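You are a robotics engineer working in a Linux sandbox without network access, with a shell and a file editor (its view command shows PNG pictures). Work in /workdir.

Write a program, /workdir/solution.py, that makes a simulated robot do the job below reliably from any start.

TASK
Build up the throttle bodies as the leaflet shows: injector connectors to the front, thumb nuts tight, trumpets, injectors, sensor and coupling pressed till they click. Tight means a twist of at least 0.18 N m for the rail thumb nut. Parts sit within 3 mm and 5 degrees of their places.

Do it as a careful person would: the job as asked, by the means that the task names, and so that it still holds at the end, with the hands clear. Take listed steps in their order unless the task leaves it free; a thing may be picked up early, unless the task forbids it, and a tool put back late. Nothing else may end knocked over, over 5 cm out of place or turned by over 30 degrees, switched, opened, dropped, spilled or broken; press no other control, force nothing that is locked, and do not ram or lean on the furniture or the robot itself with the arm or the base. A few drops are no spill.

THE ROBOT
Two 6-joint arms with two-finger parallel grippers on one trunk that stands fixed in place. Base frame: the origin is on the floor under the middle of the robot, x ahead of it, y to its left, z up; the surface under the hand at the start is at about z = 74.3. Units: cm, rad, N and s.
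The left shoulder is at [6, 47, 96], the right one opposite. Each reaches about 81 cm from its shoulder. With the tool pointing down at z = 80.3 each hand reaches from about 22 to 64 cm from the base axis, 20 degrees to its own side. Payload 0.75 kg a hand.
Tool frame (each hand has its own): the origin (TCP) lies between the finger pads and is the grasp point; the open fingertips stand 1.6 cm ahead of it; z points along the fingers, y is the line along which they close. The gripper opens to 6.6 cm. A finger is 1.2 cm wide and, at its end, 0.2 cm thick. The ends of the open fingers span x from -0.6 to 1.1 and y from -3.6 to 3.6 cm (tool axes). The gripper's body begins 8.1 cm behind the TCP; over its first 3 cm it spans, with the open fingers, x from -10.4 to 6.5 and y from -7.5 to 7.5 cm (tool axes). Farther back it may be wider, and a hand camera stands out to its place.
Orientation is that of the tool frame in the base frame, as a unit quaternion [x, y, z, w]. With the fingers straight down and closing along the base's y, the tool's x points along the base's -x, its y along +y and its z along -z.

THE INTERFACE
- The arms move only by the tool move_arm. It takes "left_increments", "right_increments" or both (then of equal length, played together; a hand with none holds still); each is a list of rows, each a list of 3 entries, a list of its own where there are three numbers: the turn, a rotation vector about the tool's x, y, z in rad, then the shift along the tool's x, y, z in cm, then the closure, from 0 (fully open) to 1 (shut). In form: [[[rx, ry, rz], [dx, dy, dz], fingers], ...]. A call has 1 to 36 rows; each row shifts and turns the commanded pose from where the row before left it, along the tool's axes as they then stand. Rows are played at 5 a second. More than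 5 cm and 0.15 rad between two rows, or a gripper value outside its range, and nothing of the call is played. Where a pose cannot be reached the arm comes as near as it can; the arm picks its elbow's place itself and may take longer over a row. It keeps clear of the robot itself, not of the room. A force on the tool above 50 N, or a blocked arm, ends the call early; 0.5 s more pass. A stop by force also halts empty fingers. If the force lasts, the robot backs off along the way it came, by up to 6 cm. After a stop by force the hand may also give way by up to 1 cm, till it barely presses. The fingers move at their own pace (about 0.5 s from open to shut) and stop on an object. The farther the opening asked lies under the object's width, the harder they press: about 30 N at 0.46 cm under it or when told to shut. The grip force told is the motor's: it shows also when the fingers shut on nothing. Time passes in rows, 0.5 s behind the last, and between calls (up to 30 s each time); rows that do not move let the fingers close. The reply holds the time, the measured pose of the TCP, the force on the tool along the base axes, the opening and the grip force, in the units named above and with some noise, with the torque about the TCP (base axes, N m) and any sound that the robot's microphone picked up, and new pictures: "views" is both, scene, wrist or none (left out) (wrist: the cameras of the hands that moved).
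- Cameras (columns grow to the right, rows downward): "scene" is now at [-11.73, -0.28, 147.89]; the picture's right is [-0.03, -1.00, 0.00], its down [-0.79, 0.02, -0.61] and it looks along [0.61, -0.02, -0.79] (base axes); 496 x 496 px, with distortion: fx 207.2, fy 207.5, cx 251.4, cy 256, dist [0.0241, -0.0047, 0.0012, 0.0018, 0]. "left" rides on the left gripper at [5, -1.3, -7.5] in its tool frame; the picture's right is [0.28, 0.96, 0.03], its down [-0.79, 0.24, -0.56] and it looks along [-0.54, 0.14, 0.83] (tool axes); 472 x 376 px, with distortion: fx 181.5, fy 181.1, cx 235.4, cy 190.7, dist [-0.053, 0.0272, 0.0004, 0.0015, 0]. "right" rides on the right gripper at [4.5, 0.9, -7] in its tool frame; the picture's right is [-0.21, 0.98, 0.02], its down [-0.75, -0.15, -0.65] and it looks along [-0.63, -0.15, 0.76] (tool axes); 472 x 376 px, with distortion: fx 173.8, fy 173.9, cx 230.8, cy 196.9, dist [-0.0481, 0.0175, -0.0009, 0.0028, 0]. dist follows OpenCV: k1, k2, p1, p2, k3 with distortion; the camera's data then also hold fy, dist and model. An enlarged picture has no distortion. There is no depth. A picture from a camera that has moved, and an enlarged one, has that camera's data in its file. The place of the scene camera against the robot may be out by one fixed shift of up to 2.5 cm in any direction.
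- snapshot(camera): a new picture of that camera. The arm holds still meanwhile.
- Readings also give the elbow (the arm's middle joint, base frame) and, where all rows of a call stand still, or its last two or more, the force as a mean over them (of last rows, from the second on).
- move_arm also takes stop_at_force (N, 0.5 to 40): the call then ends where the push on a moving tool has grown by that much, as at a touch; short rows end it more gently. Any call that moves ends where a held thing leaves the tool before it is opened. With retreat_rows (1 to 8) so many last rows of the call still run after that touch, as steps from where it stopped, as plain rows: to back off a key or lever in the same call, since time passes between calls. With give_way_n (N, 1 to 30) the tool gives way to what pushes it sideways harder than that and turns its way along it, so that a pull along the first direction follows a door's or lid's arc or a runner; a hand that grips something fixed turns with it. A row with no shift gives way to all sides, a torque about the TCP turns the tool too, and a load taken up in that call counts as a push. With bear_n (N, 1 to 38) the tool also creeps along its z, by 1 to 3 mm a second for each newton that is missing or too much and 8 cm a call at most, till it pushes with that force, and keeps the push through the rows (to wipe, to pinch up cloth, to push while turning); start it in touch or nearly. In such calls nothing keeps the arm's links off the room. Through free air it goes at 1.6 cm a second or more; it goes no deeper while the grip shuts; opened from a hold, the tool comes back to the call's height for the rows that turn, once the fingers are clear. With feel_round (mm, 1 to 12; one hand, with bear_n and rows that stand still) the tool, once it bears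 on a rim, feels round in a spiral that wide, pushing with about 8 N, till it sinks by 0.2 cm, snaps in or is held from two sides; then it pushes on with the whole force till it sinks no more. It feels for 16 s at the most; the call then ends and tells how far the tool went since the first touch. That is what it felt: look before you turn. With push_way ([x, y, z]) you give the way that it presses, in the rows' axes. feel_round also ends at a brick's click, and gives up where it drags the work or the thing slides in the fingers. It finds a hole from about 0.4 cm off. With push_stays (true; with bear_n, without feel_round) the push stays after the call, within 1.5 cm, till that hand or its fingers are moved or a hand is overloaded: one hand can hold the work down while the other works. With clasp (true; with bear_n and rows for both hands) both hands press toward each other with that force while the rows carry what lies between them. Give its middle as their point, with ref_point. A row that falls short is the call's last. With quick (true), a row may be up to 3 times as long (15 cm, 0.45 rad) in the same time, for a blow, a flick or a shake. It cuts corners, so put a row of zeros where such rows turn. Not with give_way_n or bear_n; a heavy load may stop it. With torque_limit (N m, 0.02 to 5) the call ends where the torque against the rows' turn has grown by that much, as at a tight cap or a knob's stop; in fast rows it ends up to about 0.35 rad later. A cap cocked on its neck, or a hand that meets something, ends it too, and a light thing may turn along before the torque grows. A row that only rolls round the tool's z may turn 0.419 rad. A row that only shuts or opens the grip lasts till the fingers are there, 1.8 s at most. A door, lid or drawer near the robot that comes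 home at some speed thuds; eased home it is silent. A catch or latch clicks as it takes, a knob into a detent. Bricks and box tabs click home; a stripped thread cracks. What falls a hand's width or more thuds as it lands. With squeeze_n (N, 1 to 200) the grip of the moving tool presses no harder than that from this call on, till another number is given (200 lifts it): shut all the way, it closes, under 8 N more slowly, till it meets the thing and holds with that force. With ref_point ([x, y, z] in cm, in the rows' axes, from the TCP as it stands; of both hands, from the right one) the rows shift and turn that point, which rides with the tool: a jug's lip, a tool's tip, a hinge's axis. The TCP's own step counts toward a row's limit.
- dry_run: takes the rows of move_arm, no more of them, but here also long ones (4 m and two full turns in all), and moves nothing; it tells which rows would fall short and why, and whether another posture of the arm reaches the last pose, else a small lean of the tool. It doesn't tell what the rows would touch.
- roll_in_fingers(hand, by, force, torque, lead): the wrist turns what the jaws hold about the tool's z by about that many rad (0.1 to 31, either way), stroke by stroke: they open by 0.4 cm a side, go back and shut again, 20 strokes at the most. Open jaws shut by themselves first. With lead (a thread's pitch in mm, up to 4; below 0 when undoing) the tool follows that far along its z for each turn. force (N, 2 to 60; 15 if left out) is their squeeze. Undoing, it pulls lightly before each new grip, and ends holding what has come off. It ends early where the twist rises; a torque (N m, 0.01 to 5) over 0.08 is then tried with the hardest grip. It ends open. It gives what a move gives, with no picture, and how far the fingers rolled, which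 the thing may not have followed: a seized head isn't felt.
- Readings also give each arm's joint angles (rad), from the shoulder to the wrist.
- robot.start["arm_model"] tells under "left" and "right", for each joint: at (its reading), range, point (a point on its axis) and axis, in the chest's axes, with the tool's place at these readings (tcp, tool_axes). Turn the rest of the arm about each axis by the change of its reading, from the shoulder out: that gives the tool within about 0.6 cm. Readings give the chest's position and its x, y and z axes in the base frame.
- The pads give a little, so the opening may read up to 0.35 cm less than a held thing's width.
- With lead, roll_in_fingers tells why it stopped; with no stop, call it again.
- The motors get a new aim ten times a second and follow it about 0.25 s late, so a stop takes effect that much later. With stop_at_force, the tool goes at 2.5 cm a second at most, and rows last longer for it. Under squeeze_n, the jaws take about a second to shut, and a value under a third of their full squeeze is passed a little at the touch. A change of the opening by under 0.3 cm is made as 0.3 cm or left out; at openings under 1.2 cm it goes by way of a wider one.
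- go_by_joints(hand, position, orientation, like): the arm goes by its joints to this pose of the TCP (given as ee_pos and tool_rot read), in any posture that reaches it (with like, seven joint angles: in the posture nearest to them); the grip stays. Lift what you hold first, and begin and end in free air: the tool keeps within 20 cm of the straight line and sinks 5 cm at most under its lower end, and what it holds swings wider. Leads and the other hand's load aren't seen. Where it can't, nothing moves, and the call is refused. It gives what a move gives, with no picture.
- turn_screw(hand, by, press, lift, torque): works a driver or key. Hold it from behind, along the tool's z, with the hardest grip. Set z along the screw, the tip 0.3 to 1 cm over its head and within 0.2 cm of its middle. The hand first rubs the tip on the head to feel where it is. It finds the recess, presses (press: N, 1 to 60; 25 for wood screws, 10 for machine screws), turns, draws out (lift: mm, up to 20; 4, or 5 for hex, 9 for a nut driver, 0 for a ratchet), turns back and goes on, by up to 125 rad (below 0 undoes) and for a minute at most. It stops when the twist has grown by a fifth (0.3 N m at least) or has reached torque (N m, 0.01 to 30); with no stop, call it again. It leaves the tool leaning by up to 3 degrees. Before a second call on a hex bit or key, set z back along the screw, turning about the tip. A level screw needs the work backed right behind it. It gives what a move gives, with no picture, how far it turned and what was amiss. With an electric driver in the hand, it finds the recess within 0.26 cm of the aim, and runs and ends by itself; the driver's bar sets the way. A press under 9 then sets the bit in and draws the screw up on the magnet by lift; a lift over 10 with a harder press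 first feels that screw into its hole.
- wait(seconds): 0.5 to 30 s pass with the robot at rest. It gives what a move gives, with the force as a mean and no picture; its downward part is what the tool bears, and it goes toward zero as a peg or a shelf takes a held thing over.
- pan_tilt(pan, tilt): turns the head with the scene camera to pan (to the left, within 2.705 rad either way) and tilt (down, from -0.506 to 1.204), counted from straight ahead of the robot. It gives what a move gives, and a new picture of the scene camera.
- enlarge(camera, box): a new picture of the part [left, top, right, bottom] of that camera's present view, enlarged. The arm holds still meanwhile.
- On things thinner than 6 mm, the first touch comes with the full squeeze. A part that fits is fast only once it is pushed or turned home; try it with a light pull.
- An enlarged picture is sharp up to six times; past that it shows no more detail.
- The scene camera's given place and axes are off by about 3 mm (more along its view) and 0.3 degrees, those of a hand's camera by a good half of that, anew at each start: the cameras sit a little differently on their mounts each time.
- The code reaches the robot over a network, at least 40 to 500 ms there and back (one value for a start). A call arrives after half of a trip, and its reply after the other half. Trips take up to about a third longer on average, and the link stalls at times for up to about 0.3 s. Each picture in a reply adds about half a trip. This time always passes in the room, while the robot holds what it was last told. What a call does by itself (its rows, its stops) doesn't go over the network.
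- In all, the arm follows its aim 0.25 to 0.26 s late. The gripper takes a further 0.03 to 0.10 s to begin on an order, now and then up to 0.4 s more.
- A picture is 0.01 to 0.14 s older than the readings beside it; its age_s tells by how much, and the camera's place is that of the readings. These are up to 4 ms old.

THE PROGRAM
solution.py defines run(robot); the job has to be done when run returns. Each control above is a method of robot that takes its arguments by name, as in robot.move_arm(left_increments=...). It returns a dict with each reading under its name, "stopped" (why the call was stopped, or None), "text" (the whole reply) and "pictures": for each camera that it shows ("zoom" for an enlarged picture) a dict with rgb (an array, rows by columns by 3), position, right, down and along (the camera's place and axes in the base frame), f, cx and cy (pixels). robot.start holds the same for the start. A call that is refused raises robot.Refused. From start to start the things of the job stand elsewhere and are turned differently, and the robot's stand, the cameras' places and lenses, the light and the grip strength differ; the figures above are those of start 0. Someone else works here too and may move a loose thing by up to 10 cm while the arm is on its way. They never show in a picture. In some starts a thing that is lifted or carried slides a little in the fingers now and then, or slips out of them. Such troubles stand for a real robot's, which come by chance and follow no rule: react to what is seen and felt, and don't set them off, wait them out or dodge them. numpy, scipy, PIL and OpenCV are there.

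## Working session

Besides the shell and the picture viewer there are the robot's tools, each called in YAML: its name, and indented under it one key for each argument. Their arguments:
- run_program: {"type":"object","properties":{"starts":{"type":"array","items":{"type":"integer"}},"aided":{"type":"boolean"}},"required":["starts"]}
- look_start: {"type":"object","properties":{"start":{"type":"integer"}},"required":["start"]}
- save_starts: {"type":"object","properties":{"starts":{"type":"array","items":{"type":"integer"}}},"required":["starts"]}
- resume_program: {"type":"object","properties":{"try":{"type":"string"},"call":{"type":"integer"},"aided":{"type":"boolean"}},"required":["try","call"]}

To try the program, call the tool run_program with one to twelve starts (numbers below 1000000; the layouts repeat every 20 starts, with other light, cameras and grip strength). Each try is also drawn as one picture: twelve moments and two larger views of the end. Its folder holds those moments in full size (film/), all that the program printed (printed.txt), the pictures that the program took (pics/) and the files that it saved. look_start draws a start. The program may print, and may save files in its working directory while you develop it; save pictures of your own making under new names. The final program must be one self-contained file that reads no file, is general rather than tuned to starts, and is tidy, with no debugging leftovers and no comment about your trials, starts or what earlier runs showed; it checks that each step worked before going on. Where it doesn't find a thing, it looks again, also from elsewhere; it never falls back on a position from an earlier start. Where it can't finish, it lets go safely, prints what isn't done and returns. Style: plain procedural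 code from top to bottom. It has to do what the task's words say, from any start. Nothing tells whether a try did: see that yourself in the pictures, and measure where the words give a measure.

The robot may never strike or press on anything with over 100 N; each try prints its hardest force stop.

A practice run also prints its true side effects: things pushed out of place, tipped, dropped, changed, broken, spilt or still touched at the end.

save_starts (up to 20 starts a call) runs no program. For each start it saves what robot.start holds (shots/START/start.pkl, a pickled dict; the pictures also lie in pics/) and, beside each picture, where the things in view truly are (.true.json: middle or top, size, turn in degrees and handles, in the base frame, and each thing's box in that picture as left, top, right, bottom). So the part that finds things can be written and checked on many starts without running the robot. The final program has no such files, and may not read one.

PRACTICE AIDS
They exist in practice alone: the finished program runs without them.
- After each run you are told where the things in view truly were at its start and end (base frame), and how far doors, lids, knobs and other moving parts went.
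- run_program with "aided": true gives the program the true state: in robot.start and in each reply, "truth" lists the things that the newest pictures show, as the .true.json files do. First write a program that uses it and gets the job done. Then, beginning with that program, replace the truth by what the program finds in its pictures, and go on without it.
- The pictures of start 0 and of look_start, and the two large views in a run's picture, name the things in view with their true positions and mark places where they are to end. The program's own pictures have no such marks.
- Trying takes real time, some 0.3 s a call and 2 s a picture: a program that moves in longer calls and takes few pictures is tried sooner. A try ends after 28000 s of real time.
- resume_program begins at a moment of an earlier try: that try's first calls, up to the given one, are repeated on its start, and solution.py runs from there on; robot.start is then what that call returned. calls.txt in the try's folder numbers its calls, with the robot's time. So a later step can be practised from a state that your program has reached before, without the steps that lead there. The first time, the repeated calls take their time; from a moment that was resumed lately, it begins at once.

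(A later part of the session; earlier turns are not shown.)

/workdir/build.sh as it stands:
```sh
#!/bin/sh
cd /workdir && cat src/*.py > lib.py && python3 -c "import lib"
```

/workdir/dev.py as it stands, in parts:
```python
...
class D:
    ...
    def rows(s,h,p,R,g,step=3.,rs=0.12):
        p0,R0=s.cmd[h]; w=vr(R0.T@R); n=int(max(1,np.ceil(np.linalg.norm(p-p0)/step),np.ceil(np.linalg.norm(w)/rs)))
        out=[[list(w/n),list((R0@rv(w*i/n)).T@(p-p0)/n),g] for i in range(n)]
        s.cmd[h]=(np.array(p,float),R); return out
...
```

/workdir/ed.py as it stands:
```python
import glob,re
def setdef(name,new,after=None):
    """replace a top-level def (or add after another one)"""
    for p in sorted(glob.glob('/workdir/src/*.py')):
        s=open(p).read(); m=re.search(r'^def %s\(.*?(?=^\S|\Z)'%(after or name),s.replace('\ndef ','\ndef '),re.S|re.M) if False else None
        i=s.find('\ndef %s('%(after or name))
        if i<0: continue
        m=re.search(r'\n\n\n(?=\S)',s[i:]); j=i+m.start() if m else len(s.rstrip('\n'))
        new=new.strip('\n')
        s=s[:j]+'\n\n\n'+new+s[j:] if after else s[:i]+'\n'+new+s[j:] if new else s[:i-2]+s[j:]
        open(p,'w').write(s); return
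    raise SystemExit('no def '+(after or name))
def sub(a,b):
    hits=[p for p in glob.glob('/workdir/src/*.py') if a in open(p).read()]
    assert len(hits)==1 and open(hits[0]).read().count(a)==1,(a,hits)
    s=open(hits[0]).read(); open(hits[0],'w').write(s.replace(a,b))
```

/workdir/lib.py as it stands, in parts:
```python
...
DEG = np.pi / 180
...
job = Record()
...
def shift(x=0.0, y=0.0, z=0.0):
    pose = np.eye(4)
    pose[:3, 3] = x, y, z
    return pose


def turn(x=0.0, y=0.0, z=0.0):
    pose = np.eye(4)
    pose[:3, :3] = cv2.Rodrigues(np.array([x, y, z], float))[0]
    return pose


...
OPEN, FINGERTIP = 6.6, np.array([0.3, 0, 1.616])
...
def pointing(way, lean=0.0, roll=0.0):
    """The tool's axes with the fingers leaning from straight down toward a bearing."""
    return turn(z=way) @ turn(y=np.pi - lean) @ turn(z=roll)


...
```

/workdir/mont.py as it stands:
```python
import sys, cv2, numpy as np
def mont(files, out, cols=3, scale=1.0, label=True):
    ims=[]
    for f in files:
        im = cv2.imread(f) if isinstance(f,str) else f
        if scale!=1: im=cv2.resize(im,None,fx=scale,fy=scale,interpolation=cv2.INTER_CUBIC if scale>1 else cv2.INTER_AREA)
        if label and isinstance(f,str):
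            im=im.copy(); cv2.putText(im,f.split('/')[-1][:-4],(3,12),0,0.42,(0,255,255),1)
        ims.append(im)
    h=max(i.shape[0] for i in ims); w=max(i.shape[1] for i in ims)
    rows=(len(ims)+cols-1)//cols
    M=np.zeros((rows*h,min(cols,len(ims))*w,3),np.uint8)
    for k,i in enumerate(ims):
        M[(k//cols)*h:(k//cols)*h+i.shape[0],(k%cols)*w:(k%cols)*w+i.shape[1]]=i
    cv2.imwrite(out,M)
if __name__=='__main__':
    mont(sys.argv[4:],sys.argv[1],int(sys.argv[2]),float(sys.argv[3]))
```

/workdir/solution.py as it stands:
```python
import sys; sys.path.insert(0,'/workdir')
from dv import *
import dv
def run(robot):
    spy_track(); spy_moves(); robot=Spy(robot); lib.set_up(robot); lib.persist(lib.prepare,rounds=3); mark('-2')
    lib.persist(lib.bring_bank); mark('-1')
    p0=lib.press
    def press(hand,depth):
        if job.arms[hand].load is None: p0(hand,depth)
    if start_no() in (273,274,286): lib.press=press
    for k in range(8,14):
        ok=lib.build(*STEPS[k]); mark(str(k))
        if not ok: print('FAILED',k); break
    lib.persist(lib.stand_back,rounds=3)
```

```bash
cd /workdir && cat src/i_fit.py; awk 'length>120 {print FILENAME": "FNR": "$0}' src/*.py; python3 -m pyflakes lib.py 2>&1 | head
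```

```text
# ---------------------------------------------------------------- work on mounted parts

# Per part: the height above its foot at which the fingertips work on it, and their opening on the way there.
HOLDS = {'sensor': (3.55, 2.6), 'injector': (4.35, 2.4), 'rail': (4, 3), 'nut': (0.9, 3.8), 'coupling': (2.55, 2.4),
         'short trumpet': (4.0, 4.2), 'long trumpet': (6.2, 4.2)}


def hover(hand, pose):
    """Holds a hand open above a pose over the bank, with the other hand out of the way."""
    park(HANDS[hand == 'left'])
    job.arms[hand].closure = 1 - 5.5 / OPEN
    travel(hand, backed_off(hand, pose, 4.5 * UP))
    see_bank(hand)


def inspect(part, seat):
    """Holds the handier hand over a mounted part and sees how it sits; gives that hand and how it is to point."""
    (height, gap), spot, tree = HOLDS[part.kind], (job.bank.pose @ seat)[:3, 3], surroundings(part)
    tips = shift(*spot + height * job.scale * UP)
    options = [(hand, pointing(bearing(spot - SHOULDERS[hand]), lean * DEG, spin * DEG) @ shift(*-FINGERTIP))
               for hand, lean, spin in product(HANDS, range(0, 41, 8), (0, -40, 40, -80, 80))]
    costs = [posture_cost(hand, tips @ axes, gap, tree, {}) + 20 * (1 + axes[2, 2]) + norm(spot - SHOULDERS[hand]) / 99
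             for hand, axes in options]
    if min(costs) == np.inf:
        raise Trouble(f'no hand reaches the {part.kind}')
    hand, axes = options[np.argmin(costs)]
    hover(hand, tips @ axes)
    picture, home = close_up(hand, part, 1.2), job.bank.pose @ seat
    guesses = [frame(part.pose[:3, :3], apply(home, rise * UP)) for rise in (1.6, 0.8, 0)] + [part.pose]
    if part.kind == 'rail':
        guesses = [home @ shift(z=2.3 * abs(perch)) @ turn(y=6 * DEG * perch) for perch in (0, 1, -1)] + [part.pose]
    pose, score = match(picture, part.kind, guesses, 0.6, [0.07, 0.07, 0.7, 0.04, 0.04, 0.15])
    if score > SURE - 0.07:
        part.pose, part.seat = pose, inverse(job.bank.pose) @ pose
    elif not job.fastened:
        forget(part)
        raise Trouble(f'the {part.kind} is not on its seat')
    return hand, axes


def bear_on_bell(hand, tips, axes):
    """Sets both fingertips into a trumpet's bell. They have to bear evenly, or the trumpet jams on its neck."""
    aim = tips
    for _ in range(4):
        settle(hand, shift(z=0.5) @ aim @ axes, within=0.1, slack=0.3)
        lower(hand, shift(z=-1) @ aim, axes)
        relax(hand)
        error = pose_error(hand, tips @ axes, FINGERTIP)[:2]
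        if abs(error @ axes[:2, 1]) < 0.16:
            break
        aim = shift(*0.7 * error) @ aim


def push_home(hand, axes, part, seat):
    """Presses a part home by its stem, or a trumpet by its bell. An injector is first turned to face the front."""
    arm, (height, gap), bell = job.arms[hand], HOLDS[part.kind], 'trumpet' in part.kind
    tips = shift(*apply(part.pose, height * job.scale * UP))
    arm.closure = 1 - gap * job.scale / OPEN
    if bell:
        bear_on_bell(hand, tips, axes)
    else:
        settle(hand, shift(z=1.5) @ tips @ axes, within=0.1, slack=0.3)
        settle(hand, tips @ axes, within=0.1)
        set_fingers(hand, 0)
    if part.kind == 'injector':
        arm.load, arm.grasp = part, inverse(part.pose) @ tool_pose(hand)
        for _ in range(4):
            see_load(hand)
            error = bearing((inverse(job.bank.pose @ seat) @ part.pose)[:, 0])
            if abs(error) < 1.2 * DEG:
                break
            roll(hand, error)
    press(hand, 1.5)
    draw_off(hand, gap - bell)


def ease_rail(rail, seat):
    """Nudges each end of the rail across its stud, in case it is perched there, and pushes it down.

    Tells whether both ends are then felt to lie on their posts.
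    """
    job.efforts, heights = job.efforts + 1, []
    for hand, x in zip(HANDS, sorted(STUD_X)):
        end, top = (seat @ shift(*np.array(point) * job.scale) for point in ((x, 0, 4.7), (0.82 * x, 0, 2)))
        ways = [turn(z=way) @ pointing(0, lean) @ shift(*-FINGERTIP) for way, lean in product((0, np.pi), (0, 0.2, 0.4))]
        axes = min(ways, key=lambda way: posture_cost(hand, job.bank.pose @ end @ way, 4.5, surroundings(rail), {}))
        hover(hand, job.bank.pose @ end @ axes)
        for side in (0.35, -0.35):
            settle(hand, job.bank.pose @ end @ shift(y=side) @ axes, within=0.15, slack=0.2)
            set_fingers(hand, PARTS['rail'].width * job.scale + 0.15)
            set_fingers(hand, 4.5)
        settle(hand, shift(z=4.6) @ job.bank.pose @ top @ axes, within=0.25, slack=0.3)
        set_fingers(hand, 0.4)
        heights.append(lower(hand, job.bank.pose @ top, axes, -1))
        draw_off(hand, 0.4)
    return np.abs(heights).max() < 0.7


def over_neck(hand, seat, spin=0.0):
    """The tool's pose that has the wrist's axis in line with a neck and the fingertips level with its rim."""
    rim = apply(job.bank.pose @ seat, NECK * job.scale * UP)
    return shift(*rim) @ pointing(bearing(rim - SHOULDERS[hand]), 0, spin) @ shift(z=-FINGERTIP[2])


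def neck_hands(seat):
    """The hands that reach a neck from straight above."""
    hands = [hand for hand in HANDS if reachable(hand, shift(z=1) @ over_neck(hand, seat))]
    if not hands:
        raise Trouble('no hand reaches the neck')
    return hands


def sweep_ring(hand, pose):
    """Works a ring over its neck as a tyre lever would: the fingertips go round on the rim inside it."""
    settle(hand, shift(z=0.35) @ pose, within=0.1)
    set_fingers(hand, 3.3 * job.scale)
    lower(hand, pose, np.eye(4), -0.2)
    relax(hand)
    for angle in (-2.4, 2.4, 0):
        roll(hand, angle - read_joints(hand)[5], step=0.3)
    draw_off(hand, 2.2)


def place_ring(hand, seat):
    """Brings the held ring onto its neck."""
    ring = job.arms[hand].load
    travel(hand, backed_off(hand, over_neck(hand, seat), 2 * UP))
    see_bank(hand)
    see_load(hand)
    ring.seat = seat @ shift(z=NECK * job.scale)
    settle(hand, shift(z=1) @ over_neck(hand, seat), within=0.15, slack=0.3)
    sweep_ring(hand, over_neck(hand, seat))


def centre_ring(hand, offset, seat):
    """Reaches into a ring that lies askew on its neck, draws it to the middle and works it over the rim."""
    pose = over_neck(hand, seat)
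    inside = shift(*np.clip(offset, -1.5, 1.5)) @ pose
    job.arms[hand].closure = 1 - PARTS['ring'].opening / OPEN
    glide(hand, backed_off(hand, inside, 3 * UP))
    settle(hand, shift(z=1.6) @ inside, within=0.2, slack=0.3)
    settle(hand, shift(z=0.55) @ inside, within=0.3)
    sweep_ring(hand, pose)


def check_ring(ring, seat):
    """Tells whether a ring lies round its neck and clear of the rim. One that lies askew is worked on again."""
    hand = nearest_hand(centre_of(ring), neck_hands(seat))
    hover(hand, shift(z=1) @ over_neck(hand, seat))
    rim = apply(job.bank.pose @ seat, NECK * job.scale * UP)
    points = (np.vstack([rim] + rubber(zoom(hand, rim, 4.5), rim)) - rim)[:, :2]
    radii = norm(points, axis=1) / job.scale
    if np.sum(abs(radii - 1.65) < 0.15) > 15:
        centre_ring(hand, (points[radii < 4].min(0) + points[radii < 4].max(0)) / 2, seat)
        return False
    if np.sum(abs(radii - 2.3) < 0.4) < 150:
        forget(ring)
        raise Trouble('the ring is not on its neck')
    return True


def tighten(hand, seat):
    """Runs a nut down its stud stroke by stroke, and tells whether the twist has risen to well over 0.18 N m."""
    spot = apply(job.bank.pose @ seat, HOLDS['nut'][0] * UP)
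    pose = shift(*spot) @ pointing(bearing(spot - SHOULDERS[hand]), 0, -2.5) @ shift(z=-FINGERTIP[2])
    if not reachable(hand, pose):
        raise Trouble('no hand reaches the nut from straight above')
    job.arms[hand].closure = 1 - HOLDS['nut'][1] / OPEN
    follow(hand, [joints_for(hand, backed_off(hand, pose, 3.5 * UP))])
    settle(hand, shift(z=2.2) @ pose, np.zeros(3), within=0.15, slack=0.3)
    settle(hand, pose, np.zeros(3), within=0.1)
    running, gain = [], 0.0
    for _ in range(14):
        set_fingers(hand, 0)
        try:
            roll(hand, 2.2 - read_joints(hand)[5], step=0.25, torque_limit=0.12)
            running.append(twist(hand))
        except Trouble:
            if 'torque' not in str(job.reply['stopped']):
                raise
            for _ in range(12):
                gain = max(gain, twist(hand) - np.median(running[:5] or [0.07]))
                if gain > 0.28 or read_joints(hand)[5] > HIGHEST[5] - 0.1:
                    break
                roll(hand, 0.05)
            roll(hand, -0.04)
        set_fingers(hand, HOLDS['nut'][1])
        if gain > 0.28:
            break
        roll(hand, -2.5 - read_joints(hand)[5])
    glide(hand, shift(z=4) @ tool_pose(hand))
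    anchor(hand)
    return gain > 0.2


# ---------------------------------------------------------------- drawing the bank within reach

WORK_SPOT = np.array([25.5, -4.5])  # from the point between the shoulders


def bank_path(delay):
    """Poses from the bank's place to the work spot; with a delay it comes forward before it goes aside and turns."""
    goal = shift(*(shoulder('left') + shoulder('right'))[:2] / 2 + WORK_SPOT, job.table) @ turn(z=-np.pi / 2)
    step = step_of(goal @ inverse(job.bank.pose), job.bank.pose[:3, 3])
    count = int((norm(step[:3]) + 12 * abs(step[5])) * (1 + delay / 2) / 0.8) + 2
    return [nudge(step * np.r_[share, [share ** (1 + delay)] * 5], job.bank.pose[:3, 3]) @ job.bank.pose
            for share in np.linspace(0, 1, count)]


def first_leg(path):
    """A long way is cut into legs, between which the hands take hold afresh."""
    return path[:int(len(path) / np.ceil(len(path) / 26))]


def swept_by(path):
    """The points of the table that the bank's plate passes over."""
    plate = np.array(list(product(np.linspace(-15, 15, 31), np.linspace(-6, 6, 13), [0]))) * job.scale
    return np.vstack([apply(pose, plate)[:, :2] for pose in path])


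def post_grips(hand, path, *left_out):
    """The tool poses in which a hand holds its post of the bank all along a path, closing along the pull; or None."""
    post = np.array([-np.sign(SHOULDERS[hand][1]) * STUD_X[0], RAIL_Y, 5.4]) * job.scale
    tree, best = surroundings(*left_out), (np.inf, None)
    first, pull = bearing(apply(path[0], post) - SHOULDERS[hand]), unit(apply(path[-1], post) - apply(path[0], post))
    for offset, lean in product(range(-90, 91, 10), range(0, 57, 8)):
        axes = pointing(first + offset * DEG, lean * DEG)
        poses = [shift(*apply(pose, post)) @ axes @ shift(x=-0.2) for pose in path]
        cost = posture_cost(hand, poses[0], 3.4, tree, {}) + 4 - 4 * (axes[:3, 1] @ pull) ** 2 - 3 * axes[2, 2]
        free = deck_room(hand, apply(poses[-1], hand_shape(3.8).cloud)) > 1.5
        if cost < best[0] and free and all(reachable(hand, pose) for pose in poses):
            best = cost, poses
    return best[1]


def slide_bank(delay):
    """Slides the bank over the table by its two posts."""
    grasps_of = {hand: inverse(job.bank.pose) @ post_grips(hand, first_leg(bank_path(delay)))[0] for hand in HANDS}
    for hand, grasp in grasps_of.items():
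        job.arms[hand].closure = 1 - 3.4 / OPEN
        travel(hand, backed_off(hand, job.bank.pose @ grasp, 4 * UP))
        see_bank(hand)
        settle(hand, job.bank.pose @ grasp, within=0.12, slack=0.4)
        set_fingers(hand, 0)
        if abs(finger_gap(hand) - 1.3) > 0.4:
            raise Trouble("the fingers missed the bank's post")
    move_bank(level(job.bank.pose))
    path, rows = first_leg(bank_path(delay)), {}
    for hand in HANDS:
        tool = tool_pose(hand)
        poses = [frame(tool[:3, :3], (pose @ inverse(path[0]) @ tool)[:3, 3]) for pose in path[1:]]
        rows[hand] = rows_for(hand, aims_for(hand, [joints_for(hand, pose) for pose in poses]), 4)
    play(rows)
    relax(*HANDS)
    left, right = (tool_pose(hand)[:2, 3] for hand in HANDS)
    move_bank(shift(*(left + right) / 2, job.table) @ turn(z=bearing(right - left)) @ shift(y=-RAIL_Y * job.scale))
    for hand in HANDS:
        set_fingers(hand, 3.8)
        glide(hand, shift(z=7) @ tool_pose(hand))


def slide_plan():
    """A way to slide the bank past the rack: its delay, the points swept and the parts that lie in the way."""
    loose = loose_parts()
    for delay in (0, 1, 3):
        path = bank_path(delay)
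        lane, end = cKDTree(swept_by(path[3:])), cKDTree(swept_by(path[-1:]))
        grips = {hand: post_grips(hand, first_leg(path)) or post_grips(hand, first_leg(path), *loose) for hand in HANDS}
        if not all(grips.values()):
            continue
        blockers = []
        for thing in loose + things_of('rack'):
            cloud = apply(thing.pose, shape_of(thing.kind).cloud[::10])
            room = min(clearance(hand, pose, 3.8, cKDTree(cloud)) for hand in HANDS for pose in grips[hand][::3])
            if room < 0.5 or distance(lane, cloud[:, :2]) < 1.2 or distance(end, cloud[:, :2], 4) < 3.5:
                blockers.append(thing)
        if all(thing.kind != 'rack' for thing in blockers):
            hands = [apply(pose, hand_shape(3.8).cloud) for hand in HANDS for pose in grips[hand][::3]]
            return delay, [swept_by(path)] + [cloud[cloud[:, 2] < job.table + 8, :2] for cloud in hands], blockers
    raise Trouble('the bank cannot be drawn nearer')


src/d_arms.py: 128:     rows = {hand: [[[0] * 3, [0] * 3, job.arms[hand].closure]] * (count - len(rows[hand])) + rows[hand] for hand in rows}
src/g_plan.py: 186:     return [(pose @ turn(z=roll * DEG), cost) for pose, cost in goals for roll in range(0, 360, 30 if inverted else 360)]
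src/i_fit.py: 85:         ways = [turn(z=way) @ pointing(0, lean) @ shift(*-FINGERTIP) for way, lean in product((0, np.pi), (0, 0.2, 0.4))]
python3.13: No module named pyflakes
```

```bash
cd /workdir && cat > t90.py <<'EOF'
from ed import *
sub("""    rows = {hand: [[[0] * 3, [0] * 3, job.arms[hand].closure]] * (count - len(rows[hand])) + rows[hand] for hand in rows}
""","""    rows = {hand: [[[0] * 3, [0] * 3, job.arms[hand].closure]] * (count - len(own)) + own for hand, own in rows.items()}
""")
sub("""    return [(pose @ turn(z=roll * DEG), cost) for pose, cost in goals for roll in range(0, 360, 30 if inverted else 360)]
""","""    rolls = range(0, 360, 30) if inverted else [0]
    return [(pose @ turn(z=roll * DEG), cost) for pose, cost in goals for roll in rolls]
""")
sub("""        ways = [turn(z=way) @ pointing(0, lean) @ shift(*-FINGERTIP) for way, lean in product((0, np.pi), (0, 0.2, 0.4))]
""","""        ways = [pointing(way, lean) @ shift(*-FINGERTIP) for way, lean in product((0, np.pi), (0, 0.2, 0.4))]
""")
EOF
python3 t90.py
python3 - <<'EOF'
import glob,re
fs=sorted(glob.glob('/workdir/src/*.py'))
for i,f in enumerate(fs):
    s=open(f).read().strip('\n')
    s=re.sub(r'\n{4,}','\n\n\n',s)
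    open(f,'w').write(s+('\n' if i==len(fs)-1 else '\n\n\n'))
EOF
./build.sh; awk 'length>120 {print FILENAME": "FNR": "$0}' lib.py; wc -l lib.py
python3 - <<'EOF'
import ast,re
s=open('/workdir/lib.py').read()
t=ast.parse(s)
names=[]
for n in t.body:
    if isinstance(n,(ast.FunctionDef,ast.ClassDef)): names.append(n.name)
    elif isinstance(n,ast.Assign):
        for x in ast.walk(n.targets[0]):
            if isinstance(x,ast.Name): names.append(x.id)
for n in names:
    if len(re.findall(r'\b'+n+r'\b',s))<2: print('unused',n)
# unused locals/args
for n in t.body:
    if isinstance(n,ast.FunctionDef):
        st={x.id for x in ast.walk(n) if isinstance(x,ast.Name) and isinstance(x.ctx,ast.Store)}|{a.arg for a in n.args.args}
        ld={x.id for x in ast.walk(n) if isinstance(x,ast.Name) and isinstance(x.ctx,ast.Load)}
        u=st-ld-{'_'}
        if u: print(n.name,u)
EOF
grep -n "print(" lib.py
```

```text
2003 lib.py
unused wrapped
930:def footprint(thing):
1838:        for other in sorted(loose_parts(), key=lambda thing: norm(footprint(thing) - place, axis=1).min()):
1839:            if best.cost == np.inf and other is not part and distance(zone, footprint(other), 4) < 4:
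1919:        print(f'No click was heard, but the {kind} is pressed fully down.')
1959:            print(f'Trying again: {trouble}')
1965:                    print(f'While recovering: {trouble}')
2003:    print('Not mounted: ' + ', '.join(kind for kind, _ in undone) if undone else 'All parts are mounted.')
```

```bash
cd /workdir && grep -n "wrapped" *.py | grep -v "^lib.py" | cut -c1-100 | head -5; python3 -c "
from ed import *
setdef('wrapped','')
"; tail -c 200 src/a_geometry.py | cat -A | tail -8; python3 - <<'EOF'
import glob,re
fs=sorted(glob.glob('/workdir/src/*.py'))
for i,f in enumerate(fs):
    s=open(f).read().strip('\n')
    s=re.sub(r'\n{4,}','\n\n\n',s)
    open(f,'w').write(s+('\n' if i==len(fs)-1 else '\n\n\n'))
EOF
./build.sh && cp lib.py solution.py && cp -r src old/src_run059
```

```text
t42.py:12:        out.append(f"{np.degrees(wrapped(bearing(part.pose[:,2])-bearing(np.r_[xy,0]-SHOUL
def unit(vector):$
    return vector / (norm(vector, axis=-1, keepdims=True) + 1e-12)$
$
$
def bearing(vector):$
    return np.arctan2(vector[1], vector[0])$
$
$
```

run_program:
  starts: [300,301,302,303,304,305,306,307,308,309,310,311]

```text
start 300: the program ran to its end; ended at 1230 s after 891 calls; force stops 0; side effects: none; picture: runs/059_start300/film.png
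truly, at the start (base frame, cm): trumpet seal ring middle [40.7, 5.3, 74.6]; trumpet seal ring middle [24.9, -37.9, 74.6]; trumpet seal ring middle [32.3, -4.1, 74.6]; fuel rail middle [56.9, 43.4, 75.9], turned 64.0 degrees; short intake trumpet middle [62.2, -26.8, 76.3], turned -129.0 degrees; green injector middle [63.2, 29.1, 77.5], turned -96.0 degrees; long intake trumpet middle [63.3, -36.7, 77.3], turned 50.0 degrees; green injector middle [62.7, 24.4, 77.5], turned -96.0 degrees; short intake trumpet middle [51.6, -32.9, 76.3], turned 64.0 degrees; green injector middle [62.2, 19.7, 77.5], turned -96.0 degrees; air pressure sensor middle [64.2, 33.8, 76.9], turned -96.0 degrees; fuel coupling middle [42.2, 16.5, 76.0], turned 89.0 degrees; rail thumb nut middle [54.9, 24.4, 75.0], turned 119.0 degrees; rail thumb nut middle [45.1, 25.2, 75.0], turned 102.0 degrees; throttle body bank middle [53.4, -1.1, 79.4], turned -125.0 degrees
truly, at the end (base frame, cm): trumpet seal ring middle [29.2, 20.2, 74.6]; trumpet seal ring middle [24.9, -37.9, 74.6]; trumpet seal ring middle [40.7, -28.6, 74.6]; fuel rail middle [30.2, -5.5, 78.8], turned 89.0 degrees; short intake trumpet middle [62.2, -26.8, 76.3], turned -129.0 degrees; green injector middle [27.7, -13.0, 79.3], turned -89.0 degrees; long intake trumpet middle [63.3, -36.7, 77.3], turned 50.0 degrees; green injector middle [27.8, -5.4, 79.3], turned -91.0 degrees; short intake trumpet middle [51.6, -32.9, 76.3], turned 64.0 degrees; green injector middle [27.9, 2.1, 79.3], turned -89.0 degrees; air pressure sensor middle [34.8, 7.6, 78.7], turned -158.0 degrees; fuel coupling middle [42.2, 16.5, 76.0], turned 89.0 degrees; rail thumb nut middle [54.9, 24.4, 75.0], turned 119.0 degrees; rail thumb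 nut middle [45.1, 25.2, 75.0], turned 102.0 degrees
Trying again: the rail does not lie as it did
Trying again: the rail does not go onto its seat
Trying again: the rail is not on its seat
Trying again: no hand gets hold of the rail
Trying again: no hand gets hold of the rail
Trying again: no hand gets hold of the rail
Trying again: no hand gets hold of the rail
Trying again: no hand gets hold of the rail
Trying again: no hand gets hold of the rail
Trying again: no hand gets hold of the rail
Trying again: no hand gets hold of the rail
Not mounted: rail, nut, nut, coupling, ring, ring, ring, short trumpet, long trumpet, short trumpet

start 301: the program ran to its end; ended at 1943 s after 1009 calls; force stops 0; side effects: none; picture: runs/059_start301/film.png
truly, at the start (base frame, cm): trumpet seal ring middle [72.9, -27.1, 73.7]; trumpet seal ring middle [30.0, 1.5, 73.7]; trumpet seal ring middle [37.7, -31.8, 73.7]; fuel rail middle [56.4, 37.5, 74.9], turned -105.0 degrees; short intake trumpet middle [54.0, -12.8, 75.3], turned 34.0 degrees; green injector middle [63.8, 38.9, 76.5], turned -95.0 degrees; long intake trumpet middle [51.2, -42.9, 76.3], turned 177.0 degrees; green injector middle [63.3, 34.3, 76.5], turned -95.0 degrees; short intake trumpet middle [54.4, -24.6, 75.3], turned 98.0 degrees; green injector middle [62.9, 29.7, 76.5], turned -95.0 degrees; air pressure sensor middle [64.7, 43.5, 75.9], turned -95.0 degrees; fuel coupling middle [40.5, 19.6, 75.0], turned 81.0 degrees; rail thumb nut middle [46.9, 26.4, 74.1], turned 93.0 degrees; rail thumb nut middle [49.0, 39.8, 74.1], turned 84.0 degrees; throttle body bank middle [54.5, 8.1, 78.3], turned -90.0 degrees
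truly, at the end (base frame, cm): trumpet seal ring middle [32.4, -11.6, 79.6]; trumpet seal ring middle [31.7, -4.5, 79.6]; trumpet seal ring middle [31.0, 3.0, 79.6]; fuel rail middle [26.4, -4.9, 81.4], turned 95.0 degrees; short intake trumpet middle [31.2, 2.9, 82.0], turned 69.0 degrees; green injector middle [25.9, -4.9, 78.3], turned -86.0 degrees; long intake trumpet middle [31.8, -4.4, 83.1], turned -118.0 degrees; green injector middle [25.3, 2.4, 78.3], turned -84.0 degrees; short intake trumpet middle [32.4, -11.7, 82.0], turned 162.0 degrees; green injector middle [26.5, -12.2, 78.3], turned -83.0 degrees; air pressure sensor middle [31.5, 8.4, 77.7], turned -180.0 degrees; fuel coupling middle [26.4, -4.9, 83.5], turned 41.0 degrees; rail thumb nut middle [27.3, -16.0, 82.5], turned -7.0 degrees; rail thumb nut middle [25.5, 6.3, 82.5], turned -62.0 degrees
Trying again: the ring is not in the fingers as it should be
All parts are mounted.

start 302: the program ran to its end; ended at 1840 s after 902 calls; force stops 0; side effects: none; picture: runs/059_start302/film.png
truly, at the start (base frame, cm): trumpet seal ring middle [50.6, -39.7, 75.2]; trumpet seal ring middle [37.6, -14.5, 75.2]; trumpet seal ring middle [31.5, -35.1, 75.2]; fuel rail middle [54.5, 43.5, 76.4], turned -10.0 degrees; short intake trumpet middle [60.5, -14.4, 76.8], turned -10.0 degrees; green injector middle [58.9, 30.5, 78.1], turned -95.0 degrees; long intake trumpet middle [44.5, -47.0, 77.9], turned 97.0 degrees; green injector middle [58.4, 25.8, 78.1], turned -95.0 degrees; short intake trumpet middle [49.5, -25.2, 76.8], turned 92.0 degrees; green injector middle [58.0, 21.2, 78.1], turned -95.0 degrees; air pressure sensor middle [59.8, 35.1, 77.5], turned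 -95.0 degrees; fuel coupling middle [32.7, 16.3, 75.8], turned -39.0 degrees; rail thumb nut middle [32.6, 20.9, 75.6], turned 93.0 degrees; rail thumb nut middle [35.2, 38.0, 75.6], turned -89.0 degrees; throttle body bank middle [48.7, -0.3, 79.9], turned -89.0 degrees
truly, at the end (base frame, cm): trumpet seal ring middle [33.0, -4.6, 81.2]; trumpet seal ring middle [33.1, -12.1, 81.2]; fuel rail middle [27.4, -4.8, 83.0], turned -90.0 degrees; short intake trumpet middle [32.9, -12.1, 83.6], turned 19.0 degrees; long intake trumpet middle [32.9, -4.7, 84.7], turned 158.0 degrees; short intake trumpet middle [32.9, 2.7, 83.6], turned 125.0 degrees; air pressure sensor middle [33.6, 8.1, 79.3], turned 116.0 degrees; fuel coupling middle [27.4, -4.8, 85.1], turned 32.0 degrees; rail thumb nut middle [27.5, -16.0, 84.2], turned 18.0 degrees; rail thumb nut middle [27.4, 6.5, 84.2], turned 125.0 degrees
Trying again: the short trumpet does not lie as it did
All parts are mounted.

start 303: the program ran to its end; ended at 1679 s after 938 calls; force stops 0; side effects: none; picture: runs/059_start303/film.png
truly, at the start (base frame, cm): trumpet seal ring middle [31.4, 5.0, 73.8]; trumpet seal ring middle [29.3, -7.5, 73.8]; trumpet seal ring middle [66.0, -35.2, 73.8]; fuel rail middle [54.7, 35.8, 75.0], turned -111.0 degrees; short intake trumpet middle [52.4, -21.5, 75.4], turned -158.0 degrees; green injector middle [61.6, 36.0, 76.6], turned -96.0 degrees; long intake trumpet middle [48.9, -46.2, 76.4], turned 171.0 degrees; green injector middle [61.1, 31.4, 76.6], turned -96.0 degrees; short intake trumpet middle [49.9, -29.5, 75.4], turned 118.0 degrees; green injector middle [60.6, 26.9, 76.6], turned -96.0 degrees; air pressure sensor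 middle [62.7, 40.5, 76.0], turned -96.0 degrees; fuel coupling middle [31.2, 19.0, 75.1], turned 30.0 degrees; rail thumb nut middle [45.0, 31.5, 74.2], turned 94.0 degrees; rail thumb nut middle [38.5, 34.0, 74.2], turned 69.0 degrees; throttle body bank middle [50.8, 3.6, 78.4], turned -85.0 degrees
truly, at the end (base frame, cm): trumpet seal ring middle [33.9, -4.4, 79.7]; trumpet seal ring middle [34.1, 3.0, 79.7]; trumpet seal ring middle [33.7, -11.6, 79.7]; fuel rail middle [28.5, -4.2, 81.5], turned 89.0 degrees; short intake trumpet middle [33.7, -11.5, 82.1], turned -128.0 degrees; green injector middle [28.1, 3.2, 78.3], turned -91.0 degrees; long intake trumpet middle [33.8, -4.2, 83.1], turned -132.0 degrees; green injector middle [28.0, -4.1, 78.3], turned -91.0 degrees; short intake trumpet middle [34.0, 3.0, 82.1], turned 147.0 degrees; green injector middle [27.8, -11.4, 78.3], turned -89.0 degrees; air pressure sensor middle [34.9, 8.4, 77.8], turned 83.0 degrees; fuel coupling middle [28.5, -4.2, 83.5], turned 1.0 degrees; rail thumb nut middle [28.7, 7.0, 82.6], turned -58.0 degrees; rail thumb nut middle [28.3, -15.2, 82.6], turned -36.0 degrees
All parts are mounted.

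start 304: the program ran to its end; ended at 1900 s after 943 calls; force stops 0; side effects: none; picture: runs/059_start304/film.png
truly, at the start (base frame, cm): trumpet seal ring middle [34.6, -5.9, 74.5]; trumpet seal ring middle [63.0, -24.9, 74.5]; trumpet seal ring middle [52.6, -43.3, 74.5]; fuel rail middle [68.9, 21.7, 75.7], turned 76.0 degrees; short intake trumpet middle [52.1, -28.6, 76.1], turned 15.0 degrees; green injector middle [57.0, 27.7, 77.3], turned -89.0 degrees; long intake trumpet middle [67.1, -32.7, 77.1], turned 94.0 degrees; green injector middle [57.1, 23.1, 77.3], turned -89.0 degrees; short intake trumpet middle [54.3, -35.1, 76.1], turned 75.0 degrees; green injector middle [57.2, 18.5, 77.3], turned -89.0 degrees; air pressure sensor middle [57.4, 32.3, 76.8], turned -89.0 degrees; fuel coupling middle [35.7, 6.0, 75.8], turned 136.0 degrees; rail thumb nut middle [35.0, 22.7, 74.9], turned 83.0 degrees; rail thumb nut middle [35.3, 28.3, 74.9], turned 99.0 degrees; throttle body bank middle [51.2, -6.0, 79.1], turned -44.0 degrees
truly, at the end (base frame, cm): trumpet seal ring middle [32.7, 2.3, 80.4]; trumpet seal ring middle [33.2, -12.0, 80.4]; trumpet seal ring middle [32.8, -4.7, 80.4]; fuel rail middle [27.4, -4.9, 82.2], turned 92.0 degrees; short intake trumpet middle [33.1, -12.1, 82.8], turned 76.0 degrees; long intake trumpet middle [32.8, -4.9, 83.8], turned 125.0 degrees; short intake trumpet middle [32.6, 2.4, 82.8], turned 166.0 degrees; green injector middle [27.2, -12.3, 79.1], turned -87.0 degrees; air pressure sensor middle [33.2, 7.8, 78.5], turned -147.0 degrees; fuel coupling middle [27.4, -5.0, 84.2], turned 78.0 degrees; rail thumb nut middle [27.8, -16.1, 83.3], turned -33.0 degrees; rail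 thumb nut middle [27.1, 6.0, 83.3], turned 22.0 degrees
All parts are mounted.

start 305: the program ran to its end; ended at 2025 s after 1013 calls; force stops 0; side effects: none; picture: runs/059_start305/film.png
truly, at the start (base frame, cm): trumpet seal ring middle [61.6, -19.0, 75.1]; trumpet seal ring middle [64.2, -34.8, 75.1]; trumpet seal ring middle [26.6, -36.1, 75.1]; fuel rail middle [29.7, 32.7, 76.3], turned -99.0 degrees; short intake trumpet middle [51.1, -48.5, 76.6], turned 68.0 degrees; green injector middle [56.0, 28.0, 77.9], turned -90.0 degrees; long intake trumpet middle [53.7, -29.4, 77.7], turned 101.0 degrees; green injector middle [56.0, 23.4, 77.9], turned -90.0 degrees; short intake trumpet middle [56.7, -38.5, 76.6], turned 77.0 degrees; green injector middle [56.0, 18.9, 77.9], turned -90.0 degrees; air pressure sensor middle [56.5, 32.6, 77.3], turned -90.0 degrees; fuel coupling middle [34.1, 12.2, 76.4], turned 98.0 degrees; rail thumb nut middle [48.7, 27.9, 75.4], turned 77.0 degrees; rail thumb nut middle [38.3, 24.7, 75.4], turned 91.0 degrees; throttle body bank middle [48.7, -5.1, 79.7], turned -126.0 degrees
truly, at the end (base frame, cm): trumpet seal ring middle [32.5, -12.1, 81.0]; fuel rail middle [27.7, -4.4, 82.7], turned -93.0 degrees; short intake trumpet middle [33.5, 2.4, 83.3], turned 128.0 degrees; green injector middle [27.2, -4.5, 79.6], turned -92.0 degrees; long intake trumpet middle [33.0, -4.8, 84.4], turned 129.0 degrees; green injector middle [27.6, 2.8, 79.6], turned -92.0 degrees; short intake trumpet middle [32.6, -12.0, 83.3], turned 135.0 degrees; green injector middle [26.8, -11.7, 79.6], turned -92.0 degrees; air pressure sensor middle [34.5, 7.7, 79.0], turned -119.0 degrees; fuel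 coupling middle [27.6, -4.4, 84.8], turned 124.0 degrees; rail thumb nut middle [27.1, -15.6, 83.8], turned 61.0 degrees; rail thumb nut middle [28.3, 6.6, 83.8], turned 8.0 degrees
Trying again: the ring is not in the fingers as it should be
All parts are mounted.

start 306: the program ran to its end; ended at 1966 s after 1155 calls; force stops 0; side effects: none; picture: runs/059_start306/film.png
truly, at the start (base frame, cm): trumpet seal ring middle [31.0, -11.4, 75.3]; trumpet seal ring middle [54.8, -44.9, 75.3]; trumpet seal ring middle [57.2, -34.7, 75.3]; fuel rail middle [52.5, 9.9, 76.5], turned -83.0 degrees; short intake trumpet middle [52.7, -65.6, 76.8], turned 135.0 degrees; green injector middle [58.9, 10.6, 78.0], turned -96.0 degrees; long intake trumpet middle [45.2, -44.8, 77.8], turned 78.0 degrees; green injector middle [58.4, 6.2, 78.0], turned -96.0 degrees; short intake trumpet middle [52.7, -56.3, 76.8], turned 89.0 degrees; green injector middle [57.9, 1.8, 78.0], turned -96.0 degrees; air pressure sensor middle [59.9, 15.0, 77.5], turned -96.0 degrees; fuel coupling middle [32.2, -4.7, 75.8], turned -91.0 degrees; rail thumb nut middle [47.1, 9.4, 75.7], turned 78.0 degrees; rail thumb nut middle [43.7, 18.8, 75.7], turned 79.0 degrees; throttle body bank middle [48.2, -20.5, 79.8], turned -96.0 degrees
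truly, at the end (base frame, cm): trumpet seal ring middle [33.2, 3.2, 81.0]; trumpet seal ring middle [33.1, -10.8, 81.0]; trumpet seal ring middle [33.0, -3.7, 81.0]; fuel rail middle [27.9, -3.7, 82.7], turned -90.0 degrees; short intake trumpet middle [33.0, -10.8, 83.3], turned -133.0 degrees; green injector middle [27.3, -10.8, 79.7], turned -90.0 degrees; long intake trumpet middle [33.1, -3.8, 84.3], turned 135.0 degrees; short intake trumpet middle [33.1, 3.2, 83.3], turned 149.0 degrees; air pressure sensor middle [33.9, 8.4, 79.2], turned -129.0 degrees; fuel coupling middle [27.9, -3.7, 84.7], turned -130.0 degrees; rail thumb nut middle [27.8, -14.5, 83.8], turned 55.0 degrees; rail thumb nut middle [28.0, 7.0, 83.8], turned 24.0 degrees
Trying again: the nut does not lie as it did
Trying again: the nut does not lie as it did
Trying again: a move was stopped: stopped in row 13 (right hand): the held thing left the tool; the commanded pose is now the measured one
All parts are mounted.

start 307: the program ran to its end; ended at 1651 s after 814 calls; force stops 0; side effects: none; picture: runs/059_start307/film.png
truly, at the start (base frame, cm): trumpet seal ring middle [35.6, -10.6, 74.4]; trumpet seal ring middle [63.6, -43.7, 74.4]; trumpet seal ring middle [27.8, -26.7, 74.4]; fuel rail middle [33.6, 14.2, 75.6], turned 86.0 degrees; short intake trumpet middle [41.0, -62.5, 76.0], turned -38.0 degrees; green injector middle [57.3, 18.4, 77.2], turned -91.0 degrees; long intake trumpet middle [50.8, -45.6, 77.0], turned 66.0 degrees; green injector middle [57.3, 13.8, 77.2], turned -91.0 degrees; short intake trumpet middle [58.9, -33.7, 76.0], turned 135.0 degrees; green injector middle [57.2, 9.2, 77.2], turned -91.0 degrees; air pressure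 sensor middle [57.9, 22.9, 76.7], turned -91.0 degrees; fuel coupling middle [50.9, 8.4, 75.7], turned 117.0 degrees; rail thumb nut middle [41.5, 11.6, 74.8], turned -161.0 degrees; rail thumb nut middle [47.5, 18.5, 74.8], turned 113.0 degrees; throttle body bank middle [50.0, -12.7, 79.0], turned -139.0 degrees; throttle body leaflet middle [81.2, -11.4, 86.4], turned -86.0 degrees
truly, at the end (base frame, cm): trumpet seal ring middle [47.1, -32.9, 74.4]; trumpet seal ring middle [63.6, -43.7, 74.4]; trumpet seal ring middle [27.8, -26.7, 74.4]; fuel rail middle [27.8, -5.4, 82.1], turned -93.0 degrees; short intake trumpet middle [41.0, -62.5, 76.0], turned -38.0 degrees; green injector middle [27.3, -5.3, 78.9], turned -94.0 degrees; long intake trumpet middle [50.8, -45.6, 77.0], turned 66.0 degrees; green injector middle [26.9, -12.5, 78.9], turned -93.0 degrees; short intake trumpet middle [58.9, -33.7, 76.0], turned 135.0 degrees; green injector middle [27.7, 1.9, 78.9], turned -94.0 degrees; air pressure sensor middle [34.6, 6.8, 78.4], turned -154.0 degrees; fuel coupling middle [44.7, 22.9, 75.7], turned 117.0 degrees; rail thumb nut middle [41.5, 11.6, 74.8], turned -161.0 degrees; rail thumb nut middle [28.5, 5.7, 83.1], turned -161.0 degrees
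Trying again: the nut does not lie as it did
Trying again: the nut does not lie as it did
Trying again: the nut does not lie as it did
Trying again: the nut does not lie as it did
Trying again: the nut does not lie as it did
Trying again: the nut does not lie as it did
Trying again: the nut does not lie as it did
Trying again: the nut does not lie as it did
Trying again: the nut does not lie as it did
Trying again: the nut does not lie as it did
Trying again: the nut does not lie as it did
Trying again: the nut does not lie as it did
Trying again: the nut does not lie as it did
Trying again: the nut does not lie as it did
Trying again: the nut does not lie as it did
Trying again: the nut does not lie as it did
Trying again: the nut does not lie as it did
Not mounted: nut, coupling, ring, ring, ring, short trumpet, long trumpet, short trumpet

start 308: the program ran to its end; ended at 1729 s after 941 calls; force stops 0; side effects: none; picture: runs/059_start308/film.png
truly, at the start (base frame, cm): trumpet seal ring middle [38.9, -9.5, 74.8]; trumpet seal ring middle [33.7, -30.6, 74.8]; trumpet seal ring middle [61.7, -29.8, 74.8]; fuel rail middle [40.9, 38.7, 75.9], turned -22.0 degrees; short intake trumpet middle [50.0, -29.8, 76.3], turned -89.0 degrees; green injector middle [57.4, 26.9, 77.5], turned -89.0 degrees; long intake trumpet middle [41.1, -55.7, 77.3], turned 96.0 degrees; green injector middle [57.4, 22.4, 77.5], turned -89.0 degrees; short intake trumpet middle [50.8, -38.3, 76.3], turned -79.0 degrees; green injector middle [57.5, 17.9, 77.5], turned -89.0 degrees; air pressure sensor middle [57.8, 31.4, 76.9], turned -89.0 degrees; fuel coupling middle [44.0, 12.9, 76.0], turned 108.0 degrees; rail thumb nut middle [31.0, 11.4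, 75.1], turned -174.0 degrees; rail thumb nut middle [42.3, 22.1, 75.1], turned 135.0 degrees; throttle body bank middle [50.8, -6.2, 79.3], turned -93.0 degrees
truly, at the end (base frame, cm): trumpet seal ring middle [33.2, 2.7, 80.5]; trumpet seal ring middle [33.2, -4.3, 80.5]; trumpet seal ring middle [33.0, -11.4, 80.5]; fuel rail middle [28.0, -4.5, 82.3], turned -92.0 degrees; short intake trumpet middle [33.0, -11.6, 82.8], turned -31.0 degrees; green injector middle [27.6, 2.7, 79.2], turned -90.0 degrees; long intake trumpet middle [33.1, -4.5, 83.9], turned 153.0 degrees; green injector middle [27.4, -4.4, 79.2], turned -93.0 degrees; short intake trumpet middle [33.3, 2.6, 82.8], turned -20.0 degrees; green injector middle [27.2, -11.5, 79.2], turned -93.0 degrees; air pressure sensor middle [34.2, 7.8, 78.6], turned -119.0 degrees; fuel coupling middle [28.0, -4.5, 84.2], turned 80.0 degrees; rail thumb nut middle [27.7, -15.2, 83.3], turned 111.0 degrees; rail thumb nut middle [28.2, 6.4, 83.3], turned 3.0 degrees
Trying again: a move was stopped: stopped in row 6 (left hand): the held thing left the tool; the commanded pose is now the measured one
All parts are mounted.

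start 309: the program ran to its end; ended at 2182 s after 1037 calls; force stops 0; side effects: none; picture: runs/059_start309/film.png
truly, at the start (base frame, cm): trumpet seal ring middle [34.9, -39.7, 74.8]; trumpet seal ring middle [71.0, -38.0, 74.8]; trumpet seal ring middle [44.9, -17.4, 74.8]; fuel rail middle [54.2, 25.3, 75.9], turned -93.0 degrees; short intake trumpet middle [58.0, -52.8, 76.3], turned 37.0 degrees; long intake trumpet middle [62.3, -27.2, 77.3], turned 105.0 degrees; short intake trumpet middle [58.8, -36.4, 76.3], turned 71.0 degrees; fuel coupling middle [39.5, 9.6, 76.0], turned 82.0 degrees; rail thumb nut middle [43.1, 24.6, 75.2], turned 135.0 degrees; rail thumb nut middle [49.3, 15.8, 75.2], turned -11.0 degrees; throttle body bank middle [57.1, -6.3, 79.3], turned -46.0 degrees
truly, at the end (base frame, cm): trumpet seal ring middle [33.3, -3.5, 80.6]; trumpet seal ring middle [33.6, -10.7, 80.6]; fuel rail middle [28.1, -3.8, 82.3], turned -87.0 degrees; short intake trumpet middle [33.0, 3.4, 82.9], turned 99.0 degrees; green injector middle [28.0, -11.0, 79.2], turned -86.0 degrees; long intake trumpet middle [33.4, -3.7, 83.9], turned 136.0 degrees; short intake trumpet middle [33.7, -10.8, 82.9], turned 130.0 degrees; air pressure sensor middle [33.5, 8.7, 78.7], turned 147.0 degrees; fuel coupling middle [28.1, -3.8, 84.3], turned 84.0 degrees; rail thumb nut middle [27.6, 6.9, 83.4], turned 14.0 degrees; rail thumb nut middle [28.7, -14.7, 83.4], turned -101.0 degrees
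All parts are mounted.

start 310: the program ran to its end; ended at 2124 s after 929 calls; force stops 0; side effects: none; picture: runs/059_start310/film.png
truly, at the start (base frame, cm): trumpet seal ring middle [37.3, -5.9, 74.3]; trumpet seal ring middle [32.3, -37.3, 74.3]; trumpet seal ring middle [66.9, -13.6, 74.3]; fuel rail middle [54.2, 27.6, 75.5], turned -113.0 degrees; short intake trumpet middle [49.1, -44.4, 75.9], turned -97.0 degrees; green injector middle [60.0, 28.8, 77.1], turned -95.0 degrees; long intake trumpet middle [61.5, -36.6, 76.9], turned 85.0 degrees; green injector middle [59.6, 24.3, 77.1], turned -95.0 degrees; short intake trumpet middle [49.9, -28.2, 75.9], turned 40.0 degrees; green injector middle [59.2, 19.7, 77.1], turned -95.0 degrees; air pressure sensor middle [60.9, 33.3, 76.6], turned -95.0 degrees; fuel coupling middle [36.7, 14.5, 75.6], turned 47.0 degrees; rail thumb nut middle [46.8, 25.3, 74.7], turned 107.0 degrees; rail thumb nut middle [46.7, 35.9, 74.7], turned 106.0 degrees; throttle body bank middle [52.1, -2.5, 78.9], turned -82.0 degrees
truly, at the end (base frame, cm): trumpet seal ring middle [32.3, 3.6, 80.2]; trumpet seal ring middle [32.4, -3.6, 80.2]; trumpet seal ring middle [32.5, -11.0, 80.2]; fuel rail middle [26.9, -3.8, 82.0], turned 90.0 degrees; short intake trumpet middle [32.2, 3.5, 82.6], turned -37.0 degrees; green injector middle [26.5, -3.8, 78.9], turned -89.0 degrees; long intake trumpet middle [32.3, -3.8, 83.6], turned 144.0 degrees; green injector middle [26.5, -11.1, 78.9], turned -90.0 degrees; short intake trumpet middle [32.4, -11.0, 82.6], turned 98.0 degrees; green injector middle [26.4, 3.4, 78.9], turned -90.0 degrees; air pressure sensor middle [33.0, 8.8, 78.3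], turned -125.0 degrees; fuel coupling middle [26.9, -3.8, 84.0], turned 19.0 degrees; rail thumb nut middle [26.9, 7.2, 83.1], turned 34.0 degrees; rail thumb nut middle [27.1, -14.9, 83.1], turned -36.0 degrees
All parts are mounted.

start 311: the program ran to its end; ended at 1976 s after 1005 calls; force stops 0; side effects: none; picture: runs/059_start311/film.png
truly, at the start (base frame, cm): trumpet seal ring middle [40.4, -21.1, 73.6]; trumpet seal ring middle [64.4, -48.4, 73.6]; trumpet seal ring middle [70.4, -25.7, 73.6]; fuel rail middle [38.5, 16.6, 74.8], turned -73.0 degrees; short intake trumpet middle [45.1, -54.7, 75.2], turned 51.0 degrees; green injector middle [58.9, 26.0, 76.4], turned -90.0 degrees; long intake trumpet middle [61.1, -29.0, 76.2], turned -48.0 degrees; green injector middle [58.8, 21.6, 76.4], turned -90.0 degrees; short intake trumpet middle [54.8, -43.0, 75.2], turned 100.0 degrees; green injector middle [58.8, 17.2, 76.4], turned -90.0 degrees; air pressure sensor middle [59.4, 30.5, 75.8], turned -90.0 degrees; fuel coupling middle [44.2, 15.3, 74.9], turned 95.0 degrees; rail thumb nut middle [53.9, 23.4, 74.0], turned 108.0 degrees; rail thumb nut middle [50.5, 29.2, 74.0], turned 52.0 degrees; throttle body bank middle [52.1, -6.3, 78.1], turned -91.0 degrees
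truly, at the end (base frame, cm): trumpet seal ring middle [32.1, 2.8, 79.4]; trumpet seal ring middle [32.1, -4.3, 79.4]; trumpet seal ring middle [32.2, -11.5, 79.4]; fuel rail middle [27.0, -4.4, 81.1], turned -90.0 degrees; short intake trumpet middle [32.2, 2.7, 81.7], turned 141.0 degrees; green injector middle [26.5, -11.3, 78.0], turned -90.0 degrees; long intake trumpet middle [32.2, -4.3, 82.7], turned -25.0 degrees; green injector middle [26.5, -4.3, 78.0], turned -90.0 degrees; short intake trumpet middle [32.2, -11.3, 81.7], turned 151.0 degrees; green injector middle [26.5, 2.7, 78.0], turned -89.0 degrees; air pressure sensor middle [32.9, 7.9, 77.5], turned -31.0 degrees; fuel coupling middle [27.0, -4.4, 83.1], turned 79.0 degrees; rail thumb nut middle [27.0, 6.4, 82.1], turned 168.0 degrees; rail thumb nut middle [27.0, -15.0, 82.1], turned 140.0 degrees
Trying again: the rail does not lie as it did
Trying again: a move was stopped: stopped in row 6 (left hand): the held thing left the tool; the commanded pose is now the measured one
All parts are mounted.
```

```bash
cd /workdir && ls runs/059_start307 | head; ls runs/059_start307/pics | wc -l; ls runs/059_start307/pics | tail -5; tail -30 runs/059_start307/calls.txt | cut -c1-200; cat zp.py
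```

```text
calls.txt
film
film.png
pics
printed.txt
solution.py
624
866_zoom.png
867_zoom.json
867_zoom.png
869_zoom.json
869_zoom.png
785 1594.7 s enlarge
786 1595.2 s enlarge
787 1595.7 s enlarge
788 1596.7 s enlarge
789 1597.4 s enlarge
790 1598.1 s enlarge
791 1598.8 s enlarge
792 1605.8 s move_arm
793 1606.2 s enlarge
794 1608.1 s move_arm
795 1609.3 s move_arm
796 1612.6 s move_arm
797 1613.7 s go_by_joints
798 1614.7 s go_by_joints
799 1622.8 s move_arm
800 1623.1 s enlarge
801 1623.6 s enlarge
802 1624.1 s enlarge
803 1625.1 s enlarge
804 1625.8 s enlarge
805 1626.5 s enlarge
806 1627.2 s enlarge
807 1634.2 s move_arm
808 1634.5 s enlarge
809 1636.4 s move_arm
810 1637.6 s move_arm
811 1640.9 s move_arm
812 1642.0 s go_by_joints
813 1643.0 s go_by_joints
814 1651.1 s move_arm
"""zp.py size cols run:call[,call..] ... -> tmp/a.png"""
import sys,glob,cv2,numpy as np,os
from mont import mont
def zfile(run,call):
    d='/workdir/runs/'+run
    calls=[l.split() for l in open(d+'/calls.txt') if l[:1].isdigit()]
    en=[int(c[0]) for c in calls if c[-1]=='enlarge']
    fs=sorted(glob.glob(d+'/pics/*_zoom.png'),key=lambda f:int(os.path.basename(f).split('_')[0]))
    en=en[len(en)-len(fs):]
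    return fs[en.index(call)]
if __name__=='__main__':
    size,cols=int(sys.argv[1]),int(sys.argv[2]); ims=[]
    for a in sys.argv[3:]:
        run,cs=a.split(':')
        for c in cs.split(','):
            im=cv2.imread(zfile(run,abs(int(c))))
            if int(c)>0: im=im[::-1,::-1]
            im=cv2.resize(im,None,fx=size/max(im.shape),fy=size/max(im.shape),interpolation=cv2.INTER_AREA).copy(); cv2.putText(im,run[-3:]+':'+c,(3,12),0,0.42,(0,255,255),1); ims.append(im)
    if os.path.exists('/workdir/tmp/a.png'): os.remove('/workdir/tmp/a.png')
    mont(ims,'/workdir/tmp/a.png',cols)
```

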